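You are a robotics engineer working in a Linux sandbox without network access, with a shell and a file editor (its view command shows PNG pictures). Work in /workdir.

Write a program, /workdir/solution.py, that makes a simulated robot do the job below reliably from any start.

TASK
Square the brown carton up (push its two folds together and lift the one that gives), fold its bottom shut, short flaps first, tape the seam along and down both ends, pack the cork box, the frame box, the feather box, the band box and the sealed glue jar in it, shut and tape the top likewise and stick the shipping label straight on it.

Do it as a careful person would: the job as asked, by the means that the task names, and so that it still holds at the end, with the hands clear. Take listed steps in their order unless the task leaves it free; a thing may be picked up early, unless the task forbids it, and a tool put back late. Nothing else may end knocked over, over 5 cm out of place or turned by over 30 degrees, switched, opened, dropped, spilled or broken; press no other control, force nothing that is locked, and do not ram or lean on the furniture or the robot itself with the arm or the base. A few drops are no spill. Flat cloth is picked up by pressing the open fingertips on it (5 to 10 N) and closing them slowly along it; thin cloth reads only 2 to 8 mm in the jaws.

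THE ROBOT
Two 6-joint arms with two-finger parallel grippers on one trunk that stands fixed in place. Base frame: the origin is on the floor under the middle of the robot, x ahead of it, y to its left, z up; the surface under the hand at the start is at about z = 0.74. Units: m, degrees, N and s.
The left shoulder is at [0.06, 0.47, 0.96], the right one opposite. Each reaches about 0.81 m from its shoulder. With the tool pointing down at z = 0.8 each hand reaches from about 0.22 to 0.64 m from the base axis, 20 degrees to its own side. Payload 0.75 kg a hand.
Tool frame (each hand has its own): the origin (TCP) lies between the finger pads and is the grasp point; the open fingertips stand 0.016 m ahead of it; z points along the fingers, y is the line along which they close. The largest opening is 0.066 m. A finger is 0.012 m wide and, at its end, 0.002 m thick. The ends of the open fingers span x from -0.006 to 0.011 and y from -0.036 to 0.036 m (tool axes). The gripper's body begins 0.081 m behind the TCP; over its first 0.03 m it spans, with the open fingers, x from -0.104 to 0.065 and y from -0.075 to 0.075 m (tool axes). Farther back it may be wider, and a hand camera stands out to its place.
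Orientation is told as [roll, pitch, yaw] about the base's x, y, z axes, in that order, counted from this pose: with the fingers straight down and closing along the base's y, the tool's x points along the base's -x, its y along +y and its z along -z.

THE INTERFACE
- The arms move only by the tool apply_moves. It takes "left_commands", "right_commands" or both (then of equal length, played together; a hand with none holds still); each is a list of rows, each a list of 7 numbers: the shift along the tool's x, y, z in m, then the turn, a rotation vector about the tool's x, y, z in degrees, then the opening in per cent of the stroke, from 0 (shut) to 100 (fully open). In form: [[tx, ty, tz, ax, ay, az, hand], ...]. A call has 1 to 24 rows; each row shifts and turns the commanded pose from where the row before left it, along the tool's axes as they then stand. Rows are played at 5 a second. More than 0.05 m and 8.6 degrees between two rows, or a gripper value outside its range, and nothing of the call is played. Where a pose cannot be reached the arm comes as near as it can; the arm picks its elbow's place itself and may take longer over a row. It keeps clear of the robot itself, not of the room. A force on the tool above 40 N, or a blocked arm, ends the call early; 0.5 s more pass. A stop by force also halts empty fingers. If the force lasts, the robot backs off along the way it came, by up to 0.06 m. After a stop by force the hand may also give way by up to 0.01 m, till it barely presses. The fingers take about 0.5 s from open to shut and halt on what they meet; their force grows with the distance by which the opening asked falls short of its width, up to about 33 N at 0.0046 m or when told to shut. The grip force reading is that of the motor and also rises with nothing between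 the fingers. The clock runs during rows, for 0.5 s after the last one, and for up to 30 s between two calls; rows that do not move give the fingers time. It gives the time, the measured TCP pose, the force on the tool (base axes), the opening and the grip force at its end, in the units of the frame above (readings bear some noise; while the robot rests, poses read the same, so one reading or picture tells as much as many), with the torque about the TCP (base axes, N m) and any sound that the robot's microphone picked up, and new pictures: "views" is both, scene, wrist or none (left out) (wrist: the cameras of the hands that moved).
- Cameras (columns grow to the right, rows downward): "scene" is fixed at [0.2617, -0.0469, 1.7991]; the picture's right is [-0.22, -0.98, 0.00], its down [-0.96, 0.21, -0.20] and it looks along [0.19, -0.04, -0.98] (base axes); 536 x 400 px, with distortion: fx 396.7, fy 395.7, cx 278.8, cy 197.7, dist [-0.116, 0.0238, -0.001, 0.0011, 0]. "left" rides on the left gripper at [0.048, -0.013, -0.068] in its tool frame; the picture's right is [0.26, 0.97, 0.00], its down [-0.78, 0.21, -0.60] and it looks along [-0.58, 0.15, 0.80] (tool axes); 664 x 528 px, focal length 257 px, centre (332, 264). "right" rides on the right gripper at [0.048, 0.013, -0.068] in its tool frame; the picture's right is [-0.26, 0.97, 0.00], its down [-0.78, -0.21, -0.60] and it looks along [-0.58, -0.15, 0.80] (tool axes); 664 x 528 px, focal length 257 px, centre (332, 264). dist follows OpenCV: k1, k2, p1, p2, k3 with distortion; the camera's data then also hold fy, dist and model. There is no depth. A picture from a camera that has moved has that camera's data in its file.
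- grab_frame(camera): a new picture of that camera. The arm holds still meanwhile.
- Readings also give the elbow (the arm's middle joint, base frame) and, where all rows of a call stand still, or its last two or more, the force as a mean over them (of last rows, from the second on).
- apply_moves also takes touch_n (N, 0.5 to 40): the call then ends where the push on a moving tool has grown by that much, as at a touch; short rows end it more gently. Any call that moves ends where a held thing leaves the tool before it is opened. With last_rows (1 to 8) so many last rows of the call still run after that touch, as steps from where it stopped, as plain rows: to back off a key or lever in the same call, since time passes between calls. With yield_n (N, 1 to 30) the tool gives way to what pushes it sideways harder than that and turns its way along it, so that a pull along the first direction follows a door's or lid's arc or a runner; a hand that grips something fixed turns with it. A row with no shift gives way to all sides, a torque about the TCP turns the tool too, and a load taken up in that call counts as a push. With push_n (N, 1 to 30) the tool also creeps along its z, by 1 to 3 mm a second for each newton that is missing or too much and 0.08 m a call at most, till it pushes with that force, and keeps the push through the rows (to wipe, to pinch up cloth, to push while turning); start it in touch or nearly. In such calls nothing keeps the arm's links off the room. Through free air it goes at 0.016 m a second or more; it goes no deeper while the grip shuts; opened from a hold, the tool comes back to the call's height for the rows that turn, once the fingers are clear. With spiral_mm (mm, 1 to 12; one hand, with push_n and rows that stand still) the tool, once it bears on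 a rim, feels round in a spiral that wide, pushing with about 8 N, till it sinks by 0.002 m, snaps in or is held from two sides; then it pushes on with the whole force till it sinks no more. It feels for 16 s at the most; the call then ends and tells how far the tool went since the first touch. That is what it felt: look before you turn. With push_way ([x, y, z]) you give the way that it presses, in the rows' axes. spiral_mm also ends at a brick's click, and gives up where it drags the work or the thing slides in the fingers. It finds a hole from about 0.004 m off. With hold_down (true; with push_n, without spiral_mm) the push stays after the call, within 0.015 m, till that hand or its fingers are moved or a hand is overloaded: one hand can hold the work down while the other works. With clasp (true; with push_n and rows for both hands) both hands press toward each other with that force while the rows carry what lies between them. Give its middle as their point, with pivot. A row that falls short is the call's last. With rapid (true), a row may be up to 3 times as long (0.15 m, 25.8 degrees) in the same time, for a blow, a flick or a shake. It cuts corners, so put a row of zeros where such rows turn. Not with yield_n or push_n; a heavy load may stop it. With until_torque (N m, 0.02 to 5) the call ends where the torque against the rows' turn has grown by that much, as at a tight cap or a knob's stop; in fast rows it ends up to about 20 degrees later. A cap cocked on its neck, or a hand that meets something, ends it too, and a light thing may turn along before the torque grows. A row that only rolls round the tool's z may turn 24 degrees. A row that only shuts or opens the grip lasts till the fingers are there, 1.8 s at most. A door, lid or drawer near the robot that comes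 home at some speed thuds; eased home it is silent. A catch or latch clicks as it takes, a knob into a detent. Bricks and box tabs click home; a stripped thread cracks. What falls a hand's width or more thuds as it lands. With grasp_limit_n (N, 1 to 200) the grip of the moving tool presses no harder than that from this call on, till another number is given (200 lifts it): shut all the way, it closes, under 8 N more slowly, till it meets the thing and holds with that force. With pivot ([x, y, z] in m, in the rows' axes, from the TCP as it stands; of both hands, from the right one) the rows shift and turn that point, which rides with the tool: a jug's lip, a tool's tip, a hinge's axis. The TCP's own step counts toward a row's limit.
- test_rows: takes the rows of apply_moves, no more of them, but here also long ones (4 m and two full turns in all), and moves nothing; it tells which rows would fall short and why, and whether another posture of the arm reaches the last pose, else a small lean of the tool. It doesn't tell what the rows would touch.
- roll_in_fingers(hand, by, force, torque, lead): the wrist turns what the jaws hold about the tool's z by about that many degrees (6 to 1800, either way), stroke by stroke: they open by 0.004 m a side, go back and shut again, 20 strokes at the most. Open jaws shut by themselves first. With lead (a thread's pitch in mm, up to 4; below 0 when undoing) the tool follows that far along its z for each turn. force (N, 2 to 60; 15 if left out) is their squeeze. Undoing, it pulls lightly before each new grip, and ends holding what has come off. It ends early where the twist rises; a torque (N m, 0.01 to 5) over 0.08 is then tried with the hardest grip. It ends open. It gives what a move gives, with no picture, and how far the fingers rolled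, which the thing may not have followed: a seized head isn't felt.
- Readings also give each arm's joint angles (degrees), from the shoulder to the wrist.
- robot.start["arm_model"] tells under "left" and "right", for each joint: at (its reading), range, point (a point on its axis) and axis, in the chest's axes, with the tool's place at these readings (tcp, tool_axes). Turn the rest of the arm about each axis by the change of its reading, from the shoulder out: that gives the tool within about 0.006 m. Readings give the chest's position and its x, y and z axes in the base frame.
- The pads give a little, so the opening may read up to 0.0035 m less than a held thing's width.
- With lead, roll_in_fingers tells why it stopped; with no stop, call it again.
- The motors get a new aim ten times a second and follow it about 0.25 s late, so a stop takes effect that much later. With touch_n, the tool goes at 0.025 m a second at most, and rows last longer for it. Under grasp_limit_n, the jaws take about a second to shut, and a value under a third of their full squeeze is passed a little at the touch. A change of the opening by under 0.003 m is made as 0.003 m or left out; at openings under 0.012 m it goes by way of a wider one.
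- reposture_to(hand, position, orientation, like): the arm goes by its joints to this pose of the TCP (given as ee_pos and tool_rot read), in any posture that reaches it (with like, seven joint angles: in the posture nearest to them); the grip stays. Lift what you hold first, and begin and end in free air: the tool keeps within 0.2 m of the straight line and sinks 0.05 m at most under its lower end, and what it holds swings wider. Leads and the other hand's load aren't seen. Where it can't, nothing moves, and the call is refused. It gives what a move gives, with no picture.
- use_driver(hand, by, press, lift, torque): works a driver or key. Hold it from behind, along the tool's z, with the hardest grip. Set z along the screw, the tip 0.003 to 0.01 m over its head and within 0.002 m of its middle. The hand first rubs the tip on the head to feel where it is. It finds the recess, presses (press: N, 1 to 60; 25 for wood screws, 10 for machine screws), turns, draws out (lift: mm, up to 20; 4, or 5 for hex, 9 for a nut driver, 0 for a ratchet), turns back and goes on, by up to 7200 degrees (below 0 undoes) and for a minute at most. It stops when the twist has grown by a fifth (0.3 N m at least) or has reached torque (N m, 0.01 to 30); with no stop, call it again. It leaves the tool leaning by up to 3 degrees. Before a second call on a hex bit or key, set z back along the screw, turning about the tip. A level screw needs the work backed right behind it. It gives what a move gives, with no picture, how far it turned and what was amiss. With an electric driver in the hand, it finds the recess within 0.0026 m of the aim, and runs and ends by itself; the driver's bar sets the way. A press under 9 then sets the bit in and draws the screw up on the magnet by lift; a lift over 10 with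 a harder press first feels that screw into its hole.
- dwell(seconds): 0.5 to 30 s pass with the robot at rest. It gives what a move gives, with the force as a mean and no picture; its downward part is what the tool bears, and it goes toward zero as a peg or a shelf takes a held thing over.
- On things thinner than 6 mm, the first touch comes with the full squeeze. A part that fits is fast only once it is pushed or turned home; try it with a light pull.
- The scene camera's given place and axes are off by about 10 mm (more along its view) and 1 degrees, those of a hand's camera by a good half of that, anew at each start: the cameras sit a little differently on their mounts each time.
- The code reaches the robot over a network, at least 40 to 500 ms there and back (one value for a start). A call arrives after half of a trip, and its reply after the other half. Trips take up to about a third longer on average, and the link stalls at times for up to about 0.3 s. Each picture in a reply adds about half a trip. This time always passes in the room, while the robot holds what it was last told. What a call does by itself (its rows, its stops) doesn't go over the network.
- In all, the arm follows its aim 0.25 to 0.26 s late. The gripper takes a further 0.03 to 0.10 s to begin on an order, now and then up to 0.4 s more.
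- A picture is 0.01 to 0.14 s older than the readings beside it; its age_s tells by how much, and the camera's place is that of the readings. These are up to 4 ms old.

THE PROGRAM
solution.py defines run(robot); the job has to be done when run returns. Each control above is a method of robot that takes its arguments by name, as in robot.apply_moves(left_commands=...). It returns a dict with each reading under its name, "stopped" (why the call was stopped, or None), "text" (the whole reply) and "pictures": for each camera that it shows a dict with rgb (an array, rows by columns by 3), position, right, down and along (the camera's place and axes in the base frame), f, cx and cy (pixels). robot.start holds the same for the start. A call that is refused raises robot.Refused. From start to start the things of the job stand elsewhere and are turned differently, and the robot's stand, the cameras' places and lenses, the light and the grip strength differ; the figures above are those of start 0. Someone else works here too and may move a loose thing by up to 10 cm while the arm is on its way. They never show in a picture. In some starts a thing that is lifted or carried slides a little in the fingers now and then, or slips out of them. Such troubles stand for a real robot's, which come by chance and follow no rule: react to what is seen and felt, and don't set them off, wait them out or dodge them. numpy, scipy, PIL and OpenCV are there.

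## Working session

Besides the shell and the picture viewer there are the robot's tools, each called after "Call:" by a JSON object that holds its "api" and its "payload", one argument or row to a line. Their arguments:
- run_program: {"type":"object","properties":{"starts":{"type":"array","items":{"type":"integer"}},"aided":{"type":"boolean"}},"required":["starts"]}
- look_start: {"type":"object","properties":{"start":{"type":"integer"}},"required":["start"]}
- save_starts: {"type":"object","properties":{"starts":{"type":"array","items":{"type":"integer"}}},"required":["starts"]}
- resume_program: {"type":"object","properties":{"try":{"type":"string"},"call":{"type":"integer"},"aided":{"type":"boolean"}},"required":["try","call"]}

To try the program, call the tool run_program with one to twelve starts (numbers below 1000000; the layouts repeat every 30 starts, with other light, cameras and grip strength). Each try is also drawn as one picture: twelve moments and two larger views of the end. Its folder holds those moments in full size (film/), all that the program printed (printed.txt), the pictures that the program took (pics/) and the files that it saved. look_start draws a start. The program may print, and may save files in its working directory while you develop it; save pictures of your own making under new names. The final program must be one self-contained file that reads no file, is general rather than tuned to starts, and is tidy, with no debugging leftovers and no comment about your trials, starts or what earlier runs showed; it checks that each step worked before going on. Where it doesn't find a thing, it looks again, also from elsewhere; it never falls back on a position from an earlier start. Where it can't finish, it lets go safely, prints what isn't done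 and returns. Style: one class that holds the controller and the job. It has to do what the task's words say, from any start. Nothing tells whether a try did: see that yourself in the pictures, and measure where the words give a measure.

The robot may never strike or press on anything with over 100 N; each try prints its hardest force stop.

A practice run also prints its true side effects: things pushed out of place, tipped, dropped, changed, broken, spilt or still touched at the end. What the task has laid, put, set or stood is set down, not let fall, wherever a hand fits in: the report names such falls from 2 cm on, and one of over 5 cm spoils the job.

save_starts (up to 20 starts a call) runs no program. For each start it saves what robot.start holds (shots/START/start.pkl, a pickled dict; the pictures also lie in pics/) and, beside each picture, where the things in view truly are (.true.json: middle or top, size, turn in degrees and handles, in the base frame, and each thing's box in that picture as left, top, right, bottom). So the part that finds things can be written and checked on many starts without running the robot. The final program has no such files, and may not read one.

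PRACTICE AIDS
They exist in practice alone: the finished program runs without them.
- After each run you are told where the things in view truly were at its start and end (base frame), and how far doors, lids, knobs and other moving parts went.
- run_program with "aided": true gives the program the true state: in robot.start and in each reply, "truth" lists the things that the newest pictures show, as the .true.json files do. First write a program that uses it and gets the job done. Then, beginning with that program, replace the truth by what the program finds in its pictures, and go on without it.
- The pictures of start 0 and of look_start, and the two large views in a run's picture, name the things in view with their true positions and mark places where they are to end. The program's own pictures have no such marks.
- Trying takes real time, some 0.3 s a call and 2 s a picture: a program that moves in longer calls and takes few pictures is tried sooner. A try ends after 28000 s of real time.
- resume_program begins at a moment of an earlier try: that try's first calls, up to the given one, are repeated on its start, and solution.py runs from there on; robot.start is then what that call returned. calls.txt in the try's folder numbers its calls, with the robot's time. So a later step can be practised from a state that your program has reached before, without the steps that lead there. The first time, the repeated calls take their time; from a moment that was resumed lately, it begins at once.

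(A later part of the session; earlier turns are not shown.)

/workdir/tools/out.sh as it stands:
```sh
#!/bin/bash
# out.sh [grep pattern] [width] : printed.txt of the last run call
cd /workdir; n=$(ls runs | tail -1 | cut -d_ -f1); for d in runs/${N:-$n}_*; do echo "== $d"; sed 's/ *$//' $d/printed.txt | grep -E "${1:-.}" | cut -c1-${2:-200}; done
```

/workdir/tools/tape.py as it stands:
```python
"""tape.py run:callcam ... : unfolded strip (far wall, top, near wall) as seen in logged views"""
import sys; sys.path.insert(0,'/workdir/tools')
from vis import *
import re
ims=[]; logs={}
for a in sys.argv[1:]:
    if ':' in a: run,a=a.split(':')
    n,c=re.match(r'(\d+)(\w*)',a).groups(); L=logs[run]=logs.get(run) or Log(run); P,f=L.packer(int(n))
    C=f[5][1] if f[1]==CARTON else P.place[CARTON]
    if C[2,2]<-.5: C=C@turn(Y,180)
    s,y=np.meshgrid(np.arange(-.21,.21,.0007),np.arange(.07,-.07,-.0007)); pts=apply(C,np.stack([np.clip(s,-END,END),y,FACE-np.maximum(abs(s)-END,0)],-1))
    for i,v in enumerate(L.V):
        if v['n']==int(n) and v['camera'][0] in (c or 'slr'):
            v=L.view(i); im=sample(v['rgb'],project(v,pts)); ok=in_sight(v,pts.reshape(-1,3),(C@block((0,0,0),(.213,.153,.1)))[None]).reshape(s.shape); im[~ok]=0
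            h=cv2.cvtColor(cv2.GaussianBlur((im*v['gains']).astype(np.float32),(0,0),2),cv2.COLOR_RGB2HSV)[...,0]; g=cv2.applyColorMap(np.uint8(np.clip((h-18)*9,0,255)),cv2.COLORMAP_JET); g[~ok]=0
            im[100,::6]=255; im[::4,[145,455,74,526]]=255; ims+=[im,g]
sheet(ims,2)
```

Call:
{"api": "run_program", "payload": {
  "starts": [1,2,3,4,5,6,7,8],
  "aided": true
}}

```text
start 1: the program ran to its end; ended at 380 s after 165 calls; force stops 1, the hardest at 40 N; side effects: none; picture: runs/088_start1/film.png
truly, at the start (base frame, m): brown carton middle [0.366, -0.122, 0.742], turned -66.0 degrees; cork box middle [0.325, 0.057, 0.753], turned 11.0 degrees; brown carton inside top [0.326, -0.14, 0.819], turned -66.0 degrees; frame box middle [0.497, -0.009, 0.76], turned -84.0 degrees; feather box middle [0.337, 0.171, 0.755], turned -24.0 degrees; band box middle [0.548, 0.165, 0.754], turned 45.0 degrees; sealed glue jar middle [0.578, 0.259, 0.759], turned 69.0 degrees; shipping label middle [0.594, -0.06, 0.815], turned -71.0 degrees; brown carton back wall middle [0.427, -0.259, 0.751], turned to 178.0 degrees (shut 90.0, open 0.0); brown carton left wall middle [0.354, -0.094, 0.748], turned to 2.0 degrees (shut 90.0, open 0.0); brown carton back bottom flap middle [0.346, -0.295, 0.751], turned to 0.0 degrees (shut 90.0, open 0.0); brown carton front bottom flap middle [0.285, -0.158, 0.742], turned to -0.0 degrees (shut 90.0, open 0.0); brown carton left bottom flap middle [0.277, -0.129, 0.748], turned to 0.0 degrees (shut 90.0, open 0.0); brown carton back top flap middle [0.508, -0.223, 0.751], turned to 0.0 degrees (shut 90.0, open 0.0); brown carton front top flap middle [0.448, -0.086, 0.742], turned to -0.0 degrees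 (shut 90.0, open 0.0); brown carton left top flap middle [0.432, -0.06, 0.748], turned to 0.0 degrees (shut 90.0, open 0.0)
truly, at the end (base frame, m): cork box middle [0.427, 0.124, 0.753], turned 60.0 degrees; brown carton inside top [0.394, -0.161, 0.819], turned -118.0 degrees; frame box middle [0.404, 0.241, 0.76], turned 0.0 degrees; feather box middle [0.337, 0.171, 0.755], turned -24.0 degrees; band box middle [0.548, 0.165, 0.754], turned 45.0 degrees; sealed glue jar middle [0.578, 0.259, 0.759], turned 69.0 degrees; shipping label middle [0.594, -0.06, 0.815], turned -71.0 degrees; brown carton right bottom flap middle [0.275, -0.301, 0.744], turned to -0.0 degrees (shut 90.0, open 0.0); brown carton back bottom flap middle [0.285, -0.273, 0.751], turned to 0.0 degrees (shut 90.0, open 0.0); brown carton back wall middle [0.364, -0.314, 0.751], turned to 178.0 degrees (shut 90.0, open 0.0); brown carton back top flap middle [0.443, -0.355, 0.751], turned to -0.3 degrees (shut 90.0, open 0.0); brown carton front bottom flap middle [0.355, -0.14, 0.742], turned to -0.0 degrees (shut 90.0, open 0.0); brown carton left bottom flap middle [0.373, -0.115, 0.748], turned to 0.4 degrees (shut 90.0, open 0.0); brown carton left wall middle [0.448, -0.155, 0.748], turned to 2.0 degrees (shut 90.0, open 0.0); brown carton front top flap middle [0.512, -0.223, 0.742], turned to 0.0 degrees (shut 90.0, open 0.0); red tape gun middle [0.485, -0.515, 0.769], turned 22.0 degrees
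truly, parts that move: brown carton back wall turns from 90 (shut) to 0 (open) degrees: 178 at the start, 178 to 178 on the way, 178 at the end; brown carton left wall turns from 90 (shut) to 0 (open) degrees: 2 at the start, 2 to 2 on the way, 2 at the end; brown carton back bottom flap turns from 90 (shut) to 0 (open) degrees: 0 at the start, 0 to 0 on the way, 0 at the end; brown carton front bottom flap turns from 90 (shut) to 0 (open) degrees: -0 at the start, -0 to -0 on the way, -0 at the end; brown carton left bottom flap turns from 90 (shut) to 0 (open) degrees: 0 at the start, 0 to 0.6 on the way, 0.4 at the end; brown carton back top flap turns from 90 (shut) to 0 (open) degrees: 0 at the start, -0.3 to 0 on the way, -0.3 at the end; brown carton front top flap turns from 90 (shut) to 0 (open) degrees: -0 at the start, -0 to 0.1 on the way, 0 at the end; brown carton left top flap turns from 90 (shut) to 0 (open) degrees: 0 at the start, 0 to 0 on the way, 0 at the end

start 2: the program ran to its end; ended at 441 s after 171 calls; force stops 0; side effects: none; picture: runs/088_start2/film.png
truly, at the start (base frame, m): brown carton middle [0.426, -0.225, 0.742], turned -80.0 degrees; cork box middle [0.315, -0.019, 0.753], turned 105.0 degrees; brown carton inside top [0.382, -0.233, 0.819], turned -80.0 degrees; frame box middle [0.448, 0.025, 0.76], turned -137.0 degrees; feather box middle [0.309, 0.166, 0.755], turned 13.0 degrees; band box middle [0.439, 0.146, 0.754], turned 162.0 degrees; sealed glue jar middle [0.653, 0.133, 0.759], turned 17.0 degrees; shipping label middle [0.591, -0.012, 0.815], turned -72.0 degrees; brown carton left bottom flap middle [0.337, -0.211, 0.748], turned to 0.0 degrees (shut 90.0, open 0.0); brown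 carton front bottom flap middle [0.338, -0.241, 0.742], turned to -0.0 degrees (shut 90.0, open 0.0); brown carton left wall middle [0.42, -0.196, 0.748], turned to 2.0 degrees (shut 90.0, open 0.0); brown carton back bottom flap middle [0.366, -0.389, 0.751], turned to 0.0 degrees (shut 90.0, open 0.0); label feeder middle [0.616, -0.004, 0.777], turned -72.0 degrees; brown carton back wall middle [0.453, -0.373, 0.751], turned to 178.0 degrees (shut 90.0, open 0.0); brown carton left top flap middle [0.504, -0.18, 0.748], turned to 0.0 degrees (shut 90.0, open 0.0); brown carton front top flap middle [0.513, -0.209, 0.742], turned to -0.0 degrees (shut 90.0, open 0.0)
truly, at the end (base frame, m): cork box middle [0.508, 0.218, 0.753], turned 180.0 degrees; brown carton inside top [0.399, -0.179, 0.818], turned -113.0 degrees; frame box middle [0.386, 0.078, 0.76], turned -30.0 degrees; feather box middle [0.309, 0.166, 0.755], turned 13.0 degrees; band box middle [0.439, 0.146, 0.754], turned 162.0 degrees; sealed glue jar middle [0.653, 0.133, 0.759], turned 17.0 degrees; shipping label middle [0.591, -0.012, 0.815], turned -72.0 degrees; glued skirt middle [0.355, -0.808, 0.781], turned 90.0 degrees; glued skirt middle [0.445, -0.808, 0.781], turned 90.0 degrees; red tape gun middle [0.533, -0.545, 0.769], turned 13.0 degrees; brown carton right wall middle [0.369, -0.362, 0.744], turned to 2.0 degrees (shut 90.0, open 0.0); brown carton right top flap middle [0.447, -0.395, 0.744], turned to -0.0 degrees (shut 90.0, open 0.0); glued skirt middle [0.4, -0.892, 0.781], turned 90.0 degrees; brown carton back wall middle [0.381, -0.334, 0.751], turned to 178.0 degrees (shut 90.0, open 0.0); brown carton right bottom flap middle [0.291, -0.328, 0.744], turned to -0.0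 degrees (shut 90.0, open 0.0); brown carton back top flap middle [0.462, -0.369, 0.751], turned to 0.0 degrees (shut 90.0, open 0.0)
truly, parts that move: brown carton left bottom flap turns from 90 (shut) to 0 (open) degrees: 0 at the start, 0 to 0 on the way, 0 at the end; brown carton front bottom flap turns from 90 (shut) to 0 (open) degrees: -0 at the start, -0 to -0 on the way, 0 at the end; brown carton left wall turns from 90 (shut) to 0 (open) degrees: 2 at the start, 2 to 2 on the way, 2 at the end; brown carton back bottom flap turns from 90 (shut) to 0 (open) degrees: 0 at the start, 0 to 0 on the way, 0 at the end; brown carton back wall turns from 90 (shut) to 0 (open) degrees: 178 at the start, 178 to 178 on the way, 178 at the end; brown carton left top flap turns from 90 (shut) to 0 (open) degrees: 0 at the start, 0 to 0 on the way, 0 at the end; brown carton front top flap turns from 90 (shut) to 0 (open) degrees: -0 at the start, -0 to -0 on the way, 0 at the end; brown carton back top flap turns from 90 (shut) to 0 (open) degrees: 0 at the start, 0 to 0 on the way, 0 at the end

start 3: the program ran to its end; ended at 1008 s after 429 calls; force stops 1, the hardest at 46 N; side effects: none; picture: runs/088_start3/film.png
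truly, at the start (base frame, m): cork box middle [0.4, 0.059, 0.753], turned -168.0 degrees; brown carton inside top [0.419, -0.211, 0.818], turned -75.0 degrees; frame box middle [0.593, 0.196, 0.76], turned -116.0 degrees; feather box middle [0.351, 0.213, 0.755], turned -25.0 degrees; band box middle [0.468, 0.176, 0.754], turned 70.0 degrees; sealed glue jar middle [0.51, 0.015, 0.759], turned -130.0 degrees; shipping label middle [0.595, 0.045, 0.815], turned -85.0 degrees; brown carton left bottom flap middle [0.372, -0.192, 0.748], turned to 0.0 degrees (shut 90.0, open 0.0); brown carton front bottom flap middle [0.377, -0.222, 0.742], turned to 0.0 degrees (shut 90.0, open 0.0); brown carton left wall middle [0.454, -0.17, 0.748], turned to 2.0 degrees (shut 90.0, open 0.0); brown carton back bottom flap middle [0.417, -0.367, 0.751], turned to 0.0 degrees (shut 90.0, open 0.0); brown carton left top flap middle [0.536, -0.147, 0.748], turned to 0.0 degrees (shut 90.0, open 0.0); brown carton back wall middle [0.502, -0.343, 0.751], turned to 178.0 degrees (shut 90.0, open 0.0); brown carton front top flap middle [0.548, -0.175, 0.742], turned to 0.0 degrees (shut 90.0, open 0.0); brown carton back top flap middle [0.588, -0.32, 0.751], turned to 0.0 degrees (shut 90.0, open 0.0); leaflet middle [0.771, -0.275, 0.873], turned -91.0 degrees
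truly, at the end (base frame, m): brown carton middle [0.381, -0.121, 0.866], turned 162.0 degrees; cork box middle [0.375, 0.099, 0.753], turned -30.0 degrees; brown carton inside top [0.357, -0.194, 0.911], turned 162.0 degrees; frame box middle [0.593, 0.196, 0.76], turned -116.0 degrees; feather box middle [0.351, 0.213, 0.755], turned -25.0 degrees; band box middle [0.468, 0.176, 0.754], turned 70.0 degrees; sealed glue jar middle [0.294, 0.141, 0.759], turned -129.0 degrees; shipping label middle [0.595, 0.045, 0.815], turned -85.0 degrees; glued skirt middle [0.355, -0.758, 0.781], turned 90.0 degrees; glued skirt middle [0.445, -0.758, 0.781], turned 90.0 degrees; red tape gun middle [0.487, -0.569, 0.769], turned 1.0 degrees; glued skirt middle [0.4, -0.842, 0.781], turned 90.0 degrees; glued skirt middle [0.535, -0.758, 0.781], turned 90.0 degrees; brown carton back wall middle [0.328, -0.265, 0.866], turned to 92.6 degrees (shut 90.0, open 0.0); brown carton back bottom flap middle [0.337, -0.236, 0.94], turned to 53.2 degrees (shut 90.0, open 0.0); glued skirt middle [0.49, -0.842, 0.781], turned 90.0 degrees
truly, parts that move: brown carton left bottom flap turns from 90 (shut) to 0 (open) degrees: 0 at the start, 0 to 151.8 on the way, 90.3 at the end; brown carton front bottom flap turns from 90 (shut) to 0 (open) degrees: 0 at the start, -29 to 90.5 on the way, 53.3 at the end; brown carton left wall turns from 90 (shut) to 0 (open) degrees: 2 at the start, 2 to 135 on the way, 87.4 at the end; brown carton back bottom flap turns from 90 (shut) to 0 (open) degrees: 0 at the start, -25.1 to 90.4 on the way, 53.2 at the end; brown carton left top flap turns from 90 (shut) to 0 (open) degrees: 0 at the start, 0 to 0 on the way, 0 at the end; brown carton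 back wall turns from 90 (shut) to 0 (open) degrees: 178 at the start, 45 to 178 on the way, 92.6 at the end; brown carton front top flap turns from 90 (shut) to 0 (open) degrees: 0 at the start, -2.1 to 2 on the way, -0.4 at the end; brown carton back top flap turns from 90 (shut) to 0 (open) degrees: 0 at the start, -0.1 to 5.6 on the way, 1.2 at the end

start 4: the program ran to its end; ended at 1436 s after 634 calls; force stops 0; side effects: none; picture: runs/088_start4/film.png
truly, at the start (base frame, m): cork box middle [0.429, 0.009, 0.753], turned -23.0 degrees; brown carton inside top [0.463, -0.173, 0.819], turned -82.0 degrees; frame box middle [0.488, 0.123, 0.76], turned 100.0 degrees; feather box middle [0.372, 0.248, 0.755], turned -13.0 degrees; band box middle [0.343, 0.168, 0.754], turned 171.0 degrees; sealed glue jar middle [0.486, 0.215, 0.759], turned -90.0 degrees; shipping label middle [0.656, 0.084, 0.815], turned -69.0 degrees; brown carton front bottom flap middle [0.419, -0.179, 0.742], turned to -0.0 degrees (shut 90.0, open 0.0); brown carton left bottom flap middle [0.419, -0.149, 0.748], turned to 0.0 degrees (shut 90.0, open 0.0); brown carton back bottom flap middle [0.439, -0.328, 0.751], turned to 0.0 degrees (shut 90.0, open 0.0); brown carton left wall middle [0.503, -0.137, 0.748], turned to 2.0 degrees (shut 90.0, open 0.0); brown carton back wall middle [0.527, -0.316, 0.751], turned to 178.0 degrees (shut 90.0, open 0.0); brown carton left top flap middle [0.587, -0.126, 0.748], turned to 0.0 degrees (shut 90.0, open 0.0); brown carton front top flap middle [0.595, -0.155, 0.742], turned to -0.0 degrees (shut 90.0, open 0.0); brown carton back top flap middle [0.615, -0.304, 0.751], turned to 0.0 degrees (shut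 90.0, open 0.0); red tape gun middle [0.593, -0.501, 0.769], turned -9.0 degrees
truly, at the end (base frame, m): brown carton middle [0.428, -0.134, 0.866], turned 110.0 degrees; cork box middle [0.414, 0.08, 0.753], turned -61.0 degrees; brown carton inside top [0.355, -0.16, 0.911], turned 110.0 degrees; frame box middle [0.488, 0.123, 0.76], turned 100.0 degrees; feather box middle [0.372, 0.248, 0.755], turned -13.0 degrees; band box middle [0.343, 0.168, 0.754], turned 171.0 degrees; sealed glue jar middle [0.486, 0.215, 0.759], turned -90.0 degrees; shipping label middle [0.656, 0.084, 0.815], turned -69.0 degrees; glued skirt middle [0.405, -0.758, 0.781], turned 90.0 degrees; glued skirt middle [0.495, -0.758, 0.781], turned 90.0 degrees; glued skirt middle [0.45, -0.842, 0.781], turned 90.0 degrees; brown carton left bottom flap middle [0.379, -0.222, 0.913], turned to 89.7 degrees (shut 90.0, open 0.0); glued skirt middle [0.585, -0.758, 0.781], turned 90.0 degrees; glued skirt middle [0.54, -0.842, 0.781], turned 90.0 degrees; red tape gun middle [0.592, -0.502, 0.769], turned -11.0 degrees; brown carton left top flap middle [0.39, -0.258, 0.782], turned to 0.0 degrees (shut 90.0, open 0.0)
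truly, parts that move: brown carton front bottom flap turns from 90 (shut) to 0 (open) degrees: -0 at the start, -29.2 to 90.3 on the way, 89.9 at the end; brown carton left bottom flap turns from 90 (shut) to 0 (open) degrees: 0 at the start, -0.3 to 149.5 on the way, 89.7 at the end; brown carton back bottom flap turns from 90 (shut) to 0 (open) degrees: 0 at the start, -24.7 to 90.4 on the way, 89.9 at the end; brown carton left wall turns from 90 (shut) to 0 (open) degrees: 2 at the start, 2 to 135 on the way, 87.9 at the end; brown carton back wall turns from 90 (shut) to 0 (open) degrees: 178 at the start, 45 to 178 on the way, 92.1 at the end; brown carton left top flap turns from 90 (shut) to 0 (open) degrees: 0 at the start, 0 to 0 on the way, 0 at the end; brown carton front top flap turns from 90 (shut) to 0 (open) degrees: -0 at the start, -0 to 3.3 on the way, 0.9 at the end; brown carton back top flap turns from 90 (shut) to 0 (open) degrees: 0 at the start, -0.1 to 3.4 on the way, 0.9 at the end

start 5: the program ran to its end; ended at 1371 s after 511 calls; force stops 1, the hardest at 40 N; side effects: none; picture: runs/088_start5/film.png
truly, at the start (base frame, m): brown carton middle [0.445, -0.16, 0.742], turned -56.0 degrees; cork box middle [0.38, 0.075, 0.753], turned -28.0 degrees; brown carton inside top [0.408, -0.184, 0.819], turned -56.0 degrees; frame box middle [0.529, 0.122, 0.76], turned -176.0 degrees; feather box middle [0.35, 0.284, 0.755], turned -42.0 degrees; band box middle [0.549, 0.318, 0.754], turned -173.0 degrees; sealed glue jar middle [0.449, 0.304, 0.759], turned -24.0 degrees; shipping label middle [0.649, 0.205, 0.815], turned -103.0 degrees; brown carton left bottom flap middle [0.358, -0.182, 0.748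], turned to 0.0 degrees (shut 90.0, open 0.0); brown carton left wall middle [0.428, -0.135, 0.748], turned to 2.0 degrees (shut 90.0, open 0.0); brown carton front bottom flap middle [0.371, -0.209, 0.742], turned to -0.0 degrees (shut 90.0, open 0.0); brown carton left top flap middle [0.499, -0.087, 0.748], turned to 0.0 degrees (shut 90.0, open 0.0); brown carton front top flap middle [0.519, -0.11, 0.742], turned to -0.0 degrees (shut 90.0, open 0.0); brown carton back bottom flap middle [0.455, -0.333, 0.751], turned to 0.0 degrees (shut 90.0, open 0.0); brown carton back wall middle [0.529, -0.284, 0.751], turned to 178.0 degrees (shut 90.0, open 0.0)
truly, at the end (base frame, m): brown carton middle [0.427, -0.033, 0.866], turned 139.0 degrees; cork box middle [0.38, 0.075, 0.753], turned -28.0 degrees; brown carton inside top [0.376, -0.09, 0.911], turned 139.0 degrees; frame box middle [0.529, 0.122, 0.76], turned -176.0 degrees; feather box middle [0.35, 0.284, 0.755], turned -42.0 degrees; band box middle [0.549, 0.318, 0.754], turned -173.0 degrees; sealed glue jar middle [0.449, 0.304, 0.759], turned -24.0 degrees; shipping label middle [0.649, 0.205, 0.815], turned -103.0 degrees; glued skirt middle [0.405, -0.708, 0.781], turned 90.0 degrees; glued skirt middle [0.495, -0.708, 0.781], turned 90.0 degrees; red tape gun middle [0.482, -0.546, 0.769], turned 13.0 degrees; glued skirt middle [0.45, -0.792, 0.781], turned 90.0 degrees; glued skirt middle [0.585, -0.708, 0.781], turned 90.0 degrees; glued skirt middle [0.54, -0.792, 0.781], turned 90.0 degrees; blank cork middle [0.385, -0.884, 0.757], turned -90.0 degrees; blank cork middle [0.385, -0.932, 0.757], turned -90.0 degrees
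truly, parts that move: brown carton left bottom flap turns from 90 (shut) to 0 (open) degrees: 0 at the start, 0 to 150.7 on the way, 94.3 at the end; brown carton left wall turns from 90 (shut) to 0 (open) degrees: 2 at the start, 2 to 135 on the way, 88.2 at the end; brown carton front bottom flap turns from 90 (shut) to 0 (open) degrees: -0 at the start, -28.2 to 90.5 on the way, 90.5 at the end; brown carton left top flap turns from 90 (shut) to 0 (open) degrees: 0 at the start, 0 to 0 on the way, 0 at the end; brown carton front top flap turns from 90 (shut) to 0 (open) degrees: -0 at the start, -0 to 3.1 on the way, 1.5 at the end; brown carton back bottom flap turns from 90 (shut) to 0 (open) degrees: 0 at the start, -24.6 to 90.9 on the way, 90.7 at the end; brown carton back wall turns from 90 (shut) to 0 (open) degrees: 178 at the start, 45 to 178 on the way, 91.8 at the end; brown carton back top flap turns from 90 (shut) to 0 (open) degrees: 0 at the start, -0.8 to 3.2 on the way, -0.8 at the end

start 6: the program ran to its end; ended at 284 s after 123 calls; force stops 1, the hardest at 46 N; side effects: order bands is still touched; picture: runs/088_start6/film.png
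truly, at the start (base frame, m): brown carton middle [0.368, -0.256, 0.742], turned -77.0 degrees; cork box middle [0.33, 0.038, 0.753], turned -29.0 degrees; brown carton inside top [0.325, -0.265, 0.818], turned -77.0 degrees; frame box middle [0.451, -0.062, 0.76], turned 87.0 degrees; feather box middle [0.331, 0.146, 0.755], turned 101.0 degrees; band box middle [0.599, -0.087, 0.754], turned -171.0 degrees; sealed glue jar middle [0.35, -0.09, 0.759], turned -115.0 degrees; shipping label middle [0.473, 0.094, 0.815], turned -67.0 degrees; label feeder middle [0.497, 0.104, 0.777], turned -67.0 degrees; brown carton back wall middle [0.401, -0.402, 0.751], turned to 178.0 degrees (shut 90.0, open 0.0); brown carton back top flap middle [0.487, -0.383, 0.751], turned to 0.0 degrees (shut 90.0, open 0.0); brown carton back bottom flap middle [0.314, -0.421, 0.751], turned to 0.0 degrees (shut 90.0, open 0.0); brown carton left wall middle [0.362, -0.226, 0.748], turned to 2.0 degrees (shut 90.0, open 0.0); brown carton front top flap middle [0.455, -0.236, 0.742], turned to 0.0 degrees (shut 90.0, open 0.0); brown carton left top flap middle [0.444, -0.208, 0.748], turned to 0.0 degrees (shut 90.0, open 0.0); brown carton front bottom flap middle [0.281, -0.275, 0.742], turned to 0.0 degrees (shut 90.0, open 0.0)
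truly, at the end (base frame, m): cork box middle [0.608, 0.173, 0.753], turned -1.0 degrees; frame box middle [0.361, -0.581, 0.76], turned -180.0 degrees; feather box middle [0.331, 0.146, 0.755], turned 101.0 degrees; band box middle [0.592, -0.089, 0.801], turned -172.0 degrees; sealed glue jar middle [0.35, -0.09, 0.759], turned -115.0 degrees; shipping label middle [0.473, 0.094, 0.815], turned -67.0 degrees; brown carton left top flap middle [0.444, -0.208, 0.748], turned to 0.0 degrees (shut 90.0, open 0.0); brown carton front top flap middle [0.455, -0.236, 0.742], turned to 0.0 degrees (shut 90.0, open 0.0); label feeder middle [0.497, 0.104, 0.777], turned -67.0 degrees; brown carton left wall middle [0.362, -0.226, 0.748], turned to 2.0 degrees (shut 90.0, open 0.0); brown carton back top flap middle [0.487, -0.383, 0.751], turned to 0.0 degrees (shut 90.0, open 0.0); brown carton left bottom flap middle [0.279, -0.245, 0.748], turned to 0.0 degrees (shut 90.0, open 0.0); leaflet middle [0.793, -0.4, 0.873], turned -88.0 degrees; brown carton front bottom flap middle [0.281, -0.275, 0.742], turned to 0.0 degrees (shut 90.0, open 0.0); brown carton back wall middle [0.401, -0.402, 0.751], turned to 178.0 degrees (shut 90.0, open 0.0); brown carton back bottom flap middle [0.314, -0.421, 0.751], turned to 0.0 degrees (shut 90.0, open 0.0)
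truly, parts that move: brown carton back wall turns from 90 (shut) to 0 (open) degrees: 178 at the start, 178 to 178 on the way, 178 at the end; brown carton back top flap turns from 90 (shut) to 0 (open) degrees: 0 at the start, 0 to 0 on the way, 0 at the end; brown carton back bottom flap turns from 90 (shut) to 0 (open) degrees: 0 at the start, 0 to 0 on the way, 0 at the end; brown carton left wall turns from 90 (shut) to 0 (open) degrees: 2 at the start, 2 to 2 on the way, 2 at the end; brown carton front top flap turns from 90 (shut) to 0 (open) degrees: 0 at the start, 0 to 0 on the way, 0 at the end; brown carton left top flap turns from 90 (shut) to 0 (open) degrees: 0 at the start, 0 to 0 on the way, 0 at the end; brown carton front bottom flap turns from 90 (shut) to 0 (open) degrees: 0 at the start, 0 to 0 on the way, 0 at the end; brown carton left bottom flap turns from 90 (shut) to 0 (open) degrees: 0 at the start, 0 to 0 on the way, 0 at the end

start 7: the program ran to its end; ended at 1131 s after 456 calls; force stops 0; side effects: none; picture: runs/088_start7/film.png
truly, at the start (base frame, m): brown carton middle [0.49, -0.071, 0.742], turned -74.0 degrees; cork box middle [0.389, 0.16, 0.753], turned 11.0 degrees; brown carton inside top [0.447, -0.083, 0.818], turned -74.0 degrees; frame box middle [0.503, 0.174, 0.76], turned -95.0 degrees; feather box middle [0.387, 0.259, 0.755], turned -92.0 degrees; band box middle [0.463, 0.343, 0.754], turned -97.0 degrees; sealed glue jar middle [0.594, 0.348, 0.759], turned 126.0 degrees; shipping label middle [0.657, 0.172, 0.815], turned -98.0 degrees; brown carton left bottom flap middle [0.4, -0.065, 0.748], turned to 0.0 degrees (shut 90.0, open 0.0); brown carton front bottom flap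 middle [0.404, -0.095, 0.742], turned to 0.0 degrees (shut 90.0, open 0.0); brown carton left wall middle [0.482, -0.042, 0.748], turned to 2.0 degrees (shut 90.0, open 0.0); brown carton back bottom flap middle [0.445, -0.239, 0.751], turned to 0.0 degrees (shut 90.0, open 0.0); brown carton back wall middle [0.53, -0.215, 0.751], turned to 178.0 degrees (shut 90.0, open 0.0); brown carton left top flap middle [0.564, -0.019, 0.748], turned to 0.0 degrees (shut 90.0, open 0.0); brown carton front top flap middle [0.575, -0.047, 0.742], turned to 0.0 degrees (shut 90.0, open 0.0); brown carton back top flap middle [0.616, -0.191, 0.751], turned to 0.0 degrees (shut 90.0, open 0.0)
truly, at the end (base frame, m): brown carton middle [0.462, -0.09, 0.866], turned 141.0 degrees; cork box middle [0.389, 0.16, 0.753], turned 11.0 degrees; brown carton inside top [0.414, -0.15, 0.911], turned 141.0 degrees; frame box middle [0.503, 0.174, 0.76], turned -95.0 degrees; feather box middle [0.387, 0.259, 0.755], turned -92.0 degrees; band box middle [0.463, 0.343, 0.754], turned -97.0 degrees; sealed glue jar middle [0.594, 0.348, 0.759], turned 126.0 degrees; shipping label middle [0.657, 0.172, 0.815], turned -98.0 degrees; glued skirt middle [0.405, -0.658, 0.781], turned 90.0 degrees; glued skirt middle [0.495, -0.658, 0.781], turned 90.0 degrees; glued skirt middle [0.45, -0.742, 0.781], turned 90.0 degrees; glued skirt middle [0.54, -0.742, 0.781], turned 90.0 degrees; blank cork middle [0.385, -0.834, 0.757], turned -90.0 degrees; glued skirt middle [0.585, -0.658, 0.781], turned 90.0 degrees; blank cork middle [0.385, -0.882, 0.757], turned -90.0 degrees; brown carton back wall middle [0.363, -0.208, 0.866], turned to 91.5 degrees (shut 90.0, open 0.0)
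truly, parts that move: brown carton left bottom flap turns from 90 (shut) to 0 (open) degrees: 0 at the start, 0 to 154.4 on the way, 94.2 at the end; brown carton front bottom flap turns from 90 (shut) to 0 (open) degrees: 0 at the start, -29.4 to 90.5 on the way, 90.4 at the end; brown carton left wall turns from 90 (shut) to 0 (open) degrees: 2 at the start, 2 to 135 on the way, 88.5 at the end; brown carton back bottom flap turns from 90 (shut) to 0 (open) degrees: 0 at the start, -25.1 to 91 on the way, 90.7 at the end; brown carton back wall turns from 90 (shut) to 0 (open) degrees: 178 at the start, 45 to 178 on the way, 91.5 at the end; brown carton left top flap turns from 90 (shut) to 0 (open) degrees: 0 at the start, 0 to 0 on the way, 0 at the end; brown carton front top flap turns from 90 (shut) to 0 (open) degrees: 0 at the start, 0 to 2.7 on the way, 0.2 at the end; brown carton back top flap turns from 90 (shut) to 0 (open) degrees: 0 at the start, -0.1 to 3.4 on the way, 1.8 at the end

start 8: the program ran to its end; ended at 1385 s after 508 calls; force stops 0; side effects: none; picture: runs/088_start8/film.png
truly, at the start (base frame, m): brown carton middle [0.417, -0.24, 0.742], turned -67.0 degrees; cork box middle [0.369, -0.015, 0.753], turned 101.0 degrees; brown carton inside top [0.376, -0.257, 0.819], turned -67.0 degrees; frame box middle [0.411, 0.13, 0.76], turned 70.0 degrees; feather box middle [0.309, 0.122, 0.755], turned -169.0 degrees; band box middle [0.617, 0.25, 0.754], turned 72.0 degrees; sealed glue jar middle [0.46, 0.252, 0.759], turned 4.0 degrees; shipping label middle [0.527, 0.105, 0.815], turned -124.0 degrees; brown carton left wall middle [0.406, -0.212, 0.748], turned to 2.0 degrees (shut 90.0, open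 0.0); brown carton left bottom flap middle [0.327, -0.245, 0.748], turned to 0.0 degrees (shut 90.0, open 0.0); label feeder middle [0.549, 0.091, 0.777], turned -124.0 degrees; brown carton front bottom flap middle [0.335, -0.274, 0.742], turned to -0.0 degrees (shut 90.0, open 0.0); brown carton left top flap middle [0.484, -0.179, 0.748], turned to 0.0 degrees (shut 90.0, open 0.0); brown carton front top flap middle [0.499, -0.206, 0.742], turned to -0.0 degrees (shut 90.0, open 0.0); brown carton back wall middle [0.475, -0.378, 0.751], turned to 178.0 degrees (shut 90.0, open 0.0); brown carton back bottom flap middle [0.393, -0.412, 0.751], turned to 0.0 degrees (shut 90.0, open 0.0)
truly, at the end (base frame, m): brown carton middle [0.443, -0.109, 0.866], turned 130.0 degrees; cork box middle [0.32, 0.222, 0.753], turned -180.0 degrees; brown carton inside top [0.385, -0.159, 0.911], turned 130.0 degrees; frame box middle [0.411, 0.13, 0.76], turned 70.0 degrees; feather box middle [0.309, 0.122, 0.755], turned -169.0 degrees; band box middle [0.617, 0.25, 0.754], turned 72.0 degrees; sealed glue jar middle [0.46, 0.252, 0.759], turned 4.0 degrees; shipping label middle [0.527, 0.105, 0.815], turned -124.0 degrees; glued skirt middle [0.355, -0.758, 0.781], turned 90.0 degrees; glued skirt middle [0.445, -0.758, 0.781], turned 90.0 degrees; red tape gun middle [0.485, -0.596, 0.769], turned 0.0 degrees; glued skirt middle [0.4, -0.842, 0.781], turned 90.0 degrees; glued skirt middle [0.535, -0.758, 0.781], turned 90.0 degrees; glued skirt middle [0.49, -0.842, 0.781], turned 90.0 degrees; brown carton left wall middle [0.452, -0.238, 0.866], turned to 87.8 degrees (shut 90.0, open 0.0); brown carton back wall middle [0.322, -0.204, 0.866], turned to 92.2 degrees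 (shut 90.0, open 0.0)
truly, parts that move: brown carton left wall turns from 90 (shut) to 0 (open) degrees: 2 at the start, 2 to 135 on the way, 87.8 at the end; brown carton left bottom flap turns from 90 (shut) to 0 (open) degrees: 0 at the start, 0 to 148.1 on the way, 92.8 at the end; brown carton front bottom flap turns from 90 (shut) to 0 (open) degrees: -0 at the start, -24.9 to 90.3 on the way, 89.8 at the end; brown carton left top flap turns from 90 (shut) to 0 (open) degrees: 0 at the start, 0 to 0 on the way, -0 at the end; brown carton front top flap turns from 90 (shut) to 0 (open) degrees: -0 at the start, -0.9 to 2.8 on the way, -0.9 at the end; brown carton back wall turns from 90 (shut) to 0 (open) degrees: 178 at the start, 45 to 178 on the way, 92.2 at the end; brown carton back bottom flap turns from 90 (shut) to 0 (open) degrees: 0 at the start, -27.4 to 90.7 on the way, 90.6 at the end; brown carton back top flap turns from 90 (shut) to 0 (open) degrees: 0 at the start, -0.3 to 3 on the way, 0.5 at the end
```

```bash
cd /workdir; cat > tools/sum.sh <<'EOF'
#!/bin/bash
# sum.sh [max lines per run] : mishaps of the last run call
cd /workdir; n=$(ls runs | tail -1 | cut -d_ -f1); for d in runs/${N:-$n}_*; do echo "== ${d#runs/} steps $(grep ^STEP $d/printed.txt | sed 's/STEP \([0-9]*\).* call \([0-9]*\).*/\1:\2/' | tr '\n' ' ') $(grep -c '^ALL DONE' $d/printed.txt | sed 's/1/DONE/;s/0/FAILED/')"; sed 's/ *$//' $d/printed.txt | grep -E "^Mishap|MISHAP|^ERR" | sed 's/ play:[0-9]*//;s/ send:[0-9]*//;s/; the commanded pose is now the measured one//' | head -${1:-6} | cut -c1-${2:-210}; done
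EOF
chmod +x tools/sum.sh; tools/sum.sh 5
```

```text
== 088_start1 steps 0:0 1:58  FAILED
Mishap: a move ended early (stopped in row 24 (right hand): the force on the tool passed its limit at 40 N (the readings are from after the stop)).
  112 MISHAP open_carton:1338 slide_flat:1315 at 402,-187,749/-102 nz-0 err -3,-7,-1/35.6 sq 2(2)  r e0,0,0 F4,2,3
Mishap: a pose is out of reach.
  160 MISHAP open_carton:1340 lift_fold:1364 touch:1323 go:653 at 401,-249,749/-118 nz0 err -1,-0,-3/-1.3 sq 2(0)  l e0,0,0 F-8,10,22 r e0,0,0 F1,-2,2
ERR 165 RuntimeError('a pose is out of reach') ['attempt:2020', 'let_go_safely:2009', 'park:830', 'move:824', 'travel:815', 'play:608', 'send:634']
== 088_start2 steps 0:0 1:58  FAILED
Mishap: a pose is out of reach.
  133 MISHAP open_carton:1340 lift_fold:1351 move:824 travel:815 at 413,-266,746/-113 nz0 err 1,-1,-1/0.2 sq 2(2)  r e0,0,0 F0,-1,4
Mishap: a pose is out of reach.
  144 MISHAP open_carton:1340 lift_fold:1351 move:824 travel:815 at 413,-266,746/-113 nz0 err 1,-1,-2/-0.1 sq 2(4)  r e0,0,0 F2,-2,3
Mishap: a pose is out of reach.
== 088_start3 steps 0:0 1:58 2:175 3:209 4:284  FAILED
Mishap: a move ended early (stopped in row 16 (left hand): the force on the tool passed its limit at 46 N (the readings are from after the stop)).
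  222 MISHAP fold_short_flaps:1612 fold_short_flap:1573 at 422,-163,868/141 nz-90 err -23,24,-2/2.1 sq 76(89) rb48 bb-13 fb-14 l e0,0,0 F-6,12,-1 r e0,0,0 F1,-1,6
Mishap: the tape does not run all the way.
  371 MISHAP seal:1751 inspect_tape:1738 at 389,-141,868/143 nz-90 err 1,-0,-0/0.0 sq 92(92) lb90 rb93 bb53 fb53 l e-1,-2,3 F-1,6,-1 r e-2,-1,-2 F-10,0,-3
Mishap: the carton is not to be seen.
== 088_start4 steps 0:0 1:58 2:124 3:158 4:203 5:285  FAILED
Mishap: the right hand has no room to work.
  368 MISHAP turn_over:1825 stand_up:1448 best:758 at 374,-145,865/110 nz-90 err 1,-1,-0/0.0 sq 88(91) lb90 fb90 bb90 r e-2,1,2 F-7,0,2
Mishap: the right hand has no room to work.
  455 MISHAP turn_over:1825 stand_up:1448 best:758 at 369,-147,865/110 nz-90 err 0,-0,-0/-0.7 sq 88(93) lb90 fb90 bb90 r e-2,1,2 F-6,0,1
Mishap: the right hand has no room to work.
== 088_start5 steps 0:0 1:58 2:118 3:152 4:192  FAILED
Mishap: the tape does not run all the way.
  290 MISHAP seal:1751 inspect_tape:1738 at 400,-130,868/146 nz-90 err -3,1,0/-0.9 sq 88(88) lb90 rb93 bb90 fb90 l e-1,-1,3 F-0,8,-1 r e0,-2,-3 F-9,-1,-2
Mishap: the tape does not run all the way.
  370 MISHAP seal:1751 inspect_tape:1738 at 401,-129,868/146 nz-90 err -3,1,0/-0.7 sq 88(88) lb92 rb96 bb90 fb90 l e0,-1,-10 F-1,8,-1 r e-1,-2,-11 F-10,-0,-2
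Mishap: a move ended early (stopped in row 5 (left hand): the force on the tool passed its limit at 40 N (the readings are from after the stop)).
== 088_start6 steps 0:0 1:58  FAILED
Mishap: a move ended early (stopped in row 5 (right hand): the force on the tool passed its limit at 46 N (the readings are from after the stop)).
  117 MISHAP open_carton:1335 make_room:1236 <genexpr>:1236 ferry:1214 put:1152 go:653 at 386,-325,746/-77 nz0 err 5,-1,-1/0.6 sq 2(2)  r e0,0,0 F-1,4,7
ERR 123 RuntimeError('the right arm cannot reach') ['attempt:2020', 'let_go_safely:2008', 'put:1152', 'go:653', 'play:597']
== 088_start7 steps 0:0 1:58 2:103 3:150 4:192  FAILED
Mishap: the tape does not run all the way.
  272 MISHAP seal:1751 inspect_tape:1738 at 406,-141,871/141 nz-90 err 1,-2,-1/-0.4 sq 88(89) lb94 rb92 bb90 fb90 l e-0,-1,2 F-1,7,-2 r e0,-3,-1 F-4,1,-1
Mishap: the tape does not run all the way.
  352 MISHAP seal:1751 inspect_tape:1738 at 407,-143,871/141 nz-90 err 0,-2,-1/-0.8 sq 88(89) lb94 rb94 bb90 fb90 l e1,-3,-10 F-0,5,-0 r e2,-1,-14 F-7,1,-3
Mishap: a move ended early (stopped in row 6 (right hand): the held thing left the tool).
== 088_start8 steps 0:0 1:58 2:162 3:195 4:237  FAILED
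Mishap: the tape does not run all the way.
  317 MISHAP seal:1751 inspect_tape:1738 at 396,-137,868/139 nz-90 err -0,1,-2/-0.4 sq 88(86) lb90 rb90 bb90 fb90 l e-2,-1,1 F-0,7,-2 r e2,-1,-7 F-5,-0,-2
Mishap: the tape does not run all the way.
  396 MISHAP seal:1751 inspect_tape:1738 at 404,-185,868/137 nz-90 err -0,2,-2/-0.1 sq 88(87) lb90 bb90 fb90 rb90 l e0,-1,-10 F-0,7,-1 r e1,-1,-13 F-5,0,-2
Mishap: the left arm cannot reach.
```

```bash
cd /workdir && tools/out.sh ' tape \[' 60 | tr '\n' ' '; echo; for k in 3 5 7 8; do awk '/^STEP 4/{p=1} p&&/heard|wall|near|grip|MISH/{print} /MISHAP seal/{exit}' runs/088_start$k/printed.txt | sed 's/ l e.* r e/ r e/;s/  NOTE//;s/heard://' | cut -c1-90 | tr '\n' ';'; echo; echo; done; python3 tools/tape.py 088_start5:290lr 088_start7:272lr 088_start8:317lr
```

```text
== runs/088_start1 == runs/088_start2 == runs/088_start3   371 tape [0.   0.04 0.  ] [92. 90. 90. 88. 90.  1.  0.  0. == runs/088_start4   285 tape [0.93 0.99 0.8 ] [89. 91. 90. 90. 90.  1.  0. -0. == runs/088_start5   290 tape [0.   0.99 0.  ] [88. 92. 90. 90. 90.  1. -0. -0.   370 tape [0.06 0.99 0.  ] [88. 91. 90. 90. 90.  1. -0. -0. == runs/088_start6 == runs/088_start7   272 tape [0.93 0.99 0.5 ] [89. 91. 90. 90. 90.  2. -2. -2.   352 tape [0.93 0.99 0.5 ] [89. 90. 90. 91. 90.  2. -2. -2.   451 tape [0.93 0.99 0.5 ] [89. 89. 90. 92. 90.  2. -2. -2. == runs/088_start8   317 tape [0.   0.99 0.  ] [86. 89. 90. 90. 90.  3.  3. -2.   396 tape [0.   0.88 0.  ] [87. 83. 90. 90. 91.  3.  3. -2. 
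  294 near at 384,-134,868/143 nz-90 err -1,-4,-0/-0.5 sq 88(89) bb90 lb91 rb93 bt6 r e0,1;  314 grip 0.72 [ 9.  1. -1.  0. -2.  0.] err 1,-0,-10/-2 tilt97 r e-0,-1,-5 F-9,-2,-8;  318 wall err 0,2,-9/35 tilt100 r e1,-2,-3 F11,1,-3;  341 near err 5,-4,-2/-11 tilt94 r e7,-3,-2 F-5,9,-5;  360 grip 0.81 [ -3.  -1. -30.  -0.  11.  -0.] err 5,-0,-1/-1 tilt11;  371 MISHAP seal:1751 inspect_tape:1738 at 389,-141,868/143 nz-90 err 1,-0,-0/0.0 sq 92(9;

  213 near at 399,-134,868/144 nz-90 err -7,-1,-1/-0.9 sq 88(87) bb90 rb93 lb90 bt3 r e2,1;  233 grip 0.65 [  9.   1. -15.  -0.   2.   0.] err -4,2,-11/-40 tilt99 r e0,-1,-7 F-9,-2,;  237 wall err -5,3,-11/28 tilt98 r e3,-2,-2 F13,2,-3; 244  rip; 245  rip, rip; 249  rip, rip, rip, rip; 254  rip; 260  rip;  260 near err 4,3,-2/-9 tilt93 r e5,-2,-1 F-6,12,-4; 267  rip; 270  rip; 276  snap;  279 grip 0.71 [ -7.  -1. -19.  -0.   8.  -0.] err -3,2,-3/-1 tilt9;  290 MISHAP seal:1751 inspect_tape:1738 at 400,-130,868/146 nz-90 err -3,1,0/-0.9 sq 88(8;

  201 near at 402,-141,871/141 nz-90 err -5,-2,-2/-0.9 sq 90(91) bb90 lb93 rb90 bt3 r e2,1;  221 grip 0.51 [ -2.  -1. -10.  -0.   3.  -0.] err -2,-0,-4/-14 tilt91 r e-0,1,-4 F-9,-1,;  225 wall err -2,1,-3/-7 tilt88 r e2,-2,-0 F11,1,-3; 226  rip; 227  rip, rip; 232  rip; 233  rip, rip; 237  rip, rip, rip, rip; 242  rip; 248  rip;  248 near err -2,-1,-1/1 tilt90 r e1,-2,1 F-5,10,-4; 249  rip, rip; 251  snap;  261 grip 0.74 [  4.   1. -21.  -0.   6.   0.] err 3,2,-2/-0 tilt6 r e-2,3,-2 F-0,0,-1;  272 MISHAP seal:1751 inspect_tape:1738 at 406,-141,871/141 nz-90 err 1,-2,-1/-0.4 sq 88(;

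  246 near at 393,-137,868/139 nz-90 err -4,-3,-1/0.5 sq 89(88) bb90 rb90 lb90 bt3 r e2,2,;  266 grip 0.40 [ 2. -0. 11.  0. -5. -0.] err -0,-2,-4/5 tilt90 r e0,0,-6 F-8,-0,-8;  270 wall err -0,-1,-4/2 tilt91 r e0,-1,0 F11,1,-3; 271  rip; 272  rip, rip; 277  rip; 278  rip, rip; 282  rip, rip, rip, rip; 287  rip; 293  rip;  293 near err -0,-1,0/0 tilt90 r e2,-1,1 F-6,13,-3; 295  rip; 296  snap;  306 grip 0.60 [ 5. -1. -5.  0.  0. -0.] err 8,-1,-0/-0 tilt7;  317 MISHAP seal:1751 inspect_tape:1738 at 396,-137,868/139 nz-90 err -0,1,-2/-0.4 sq 88(;
```

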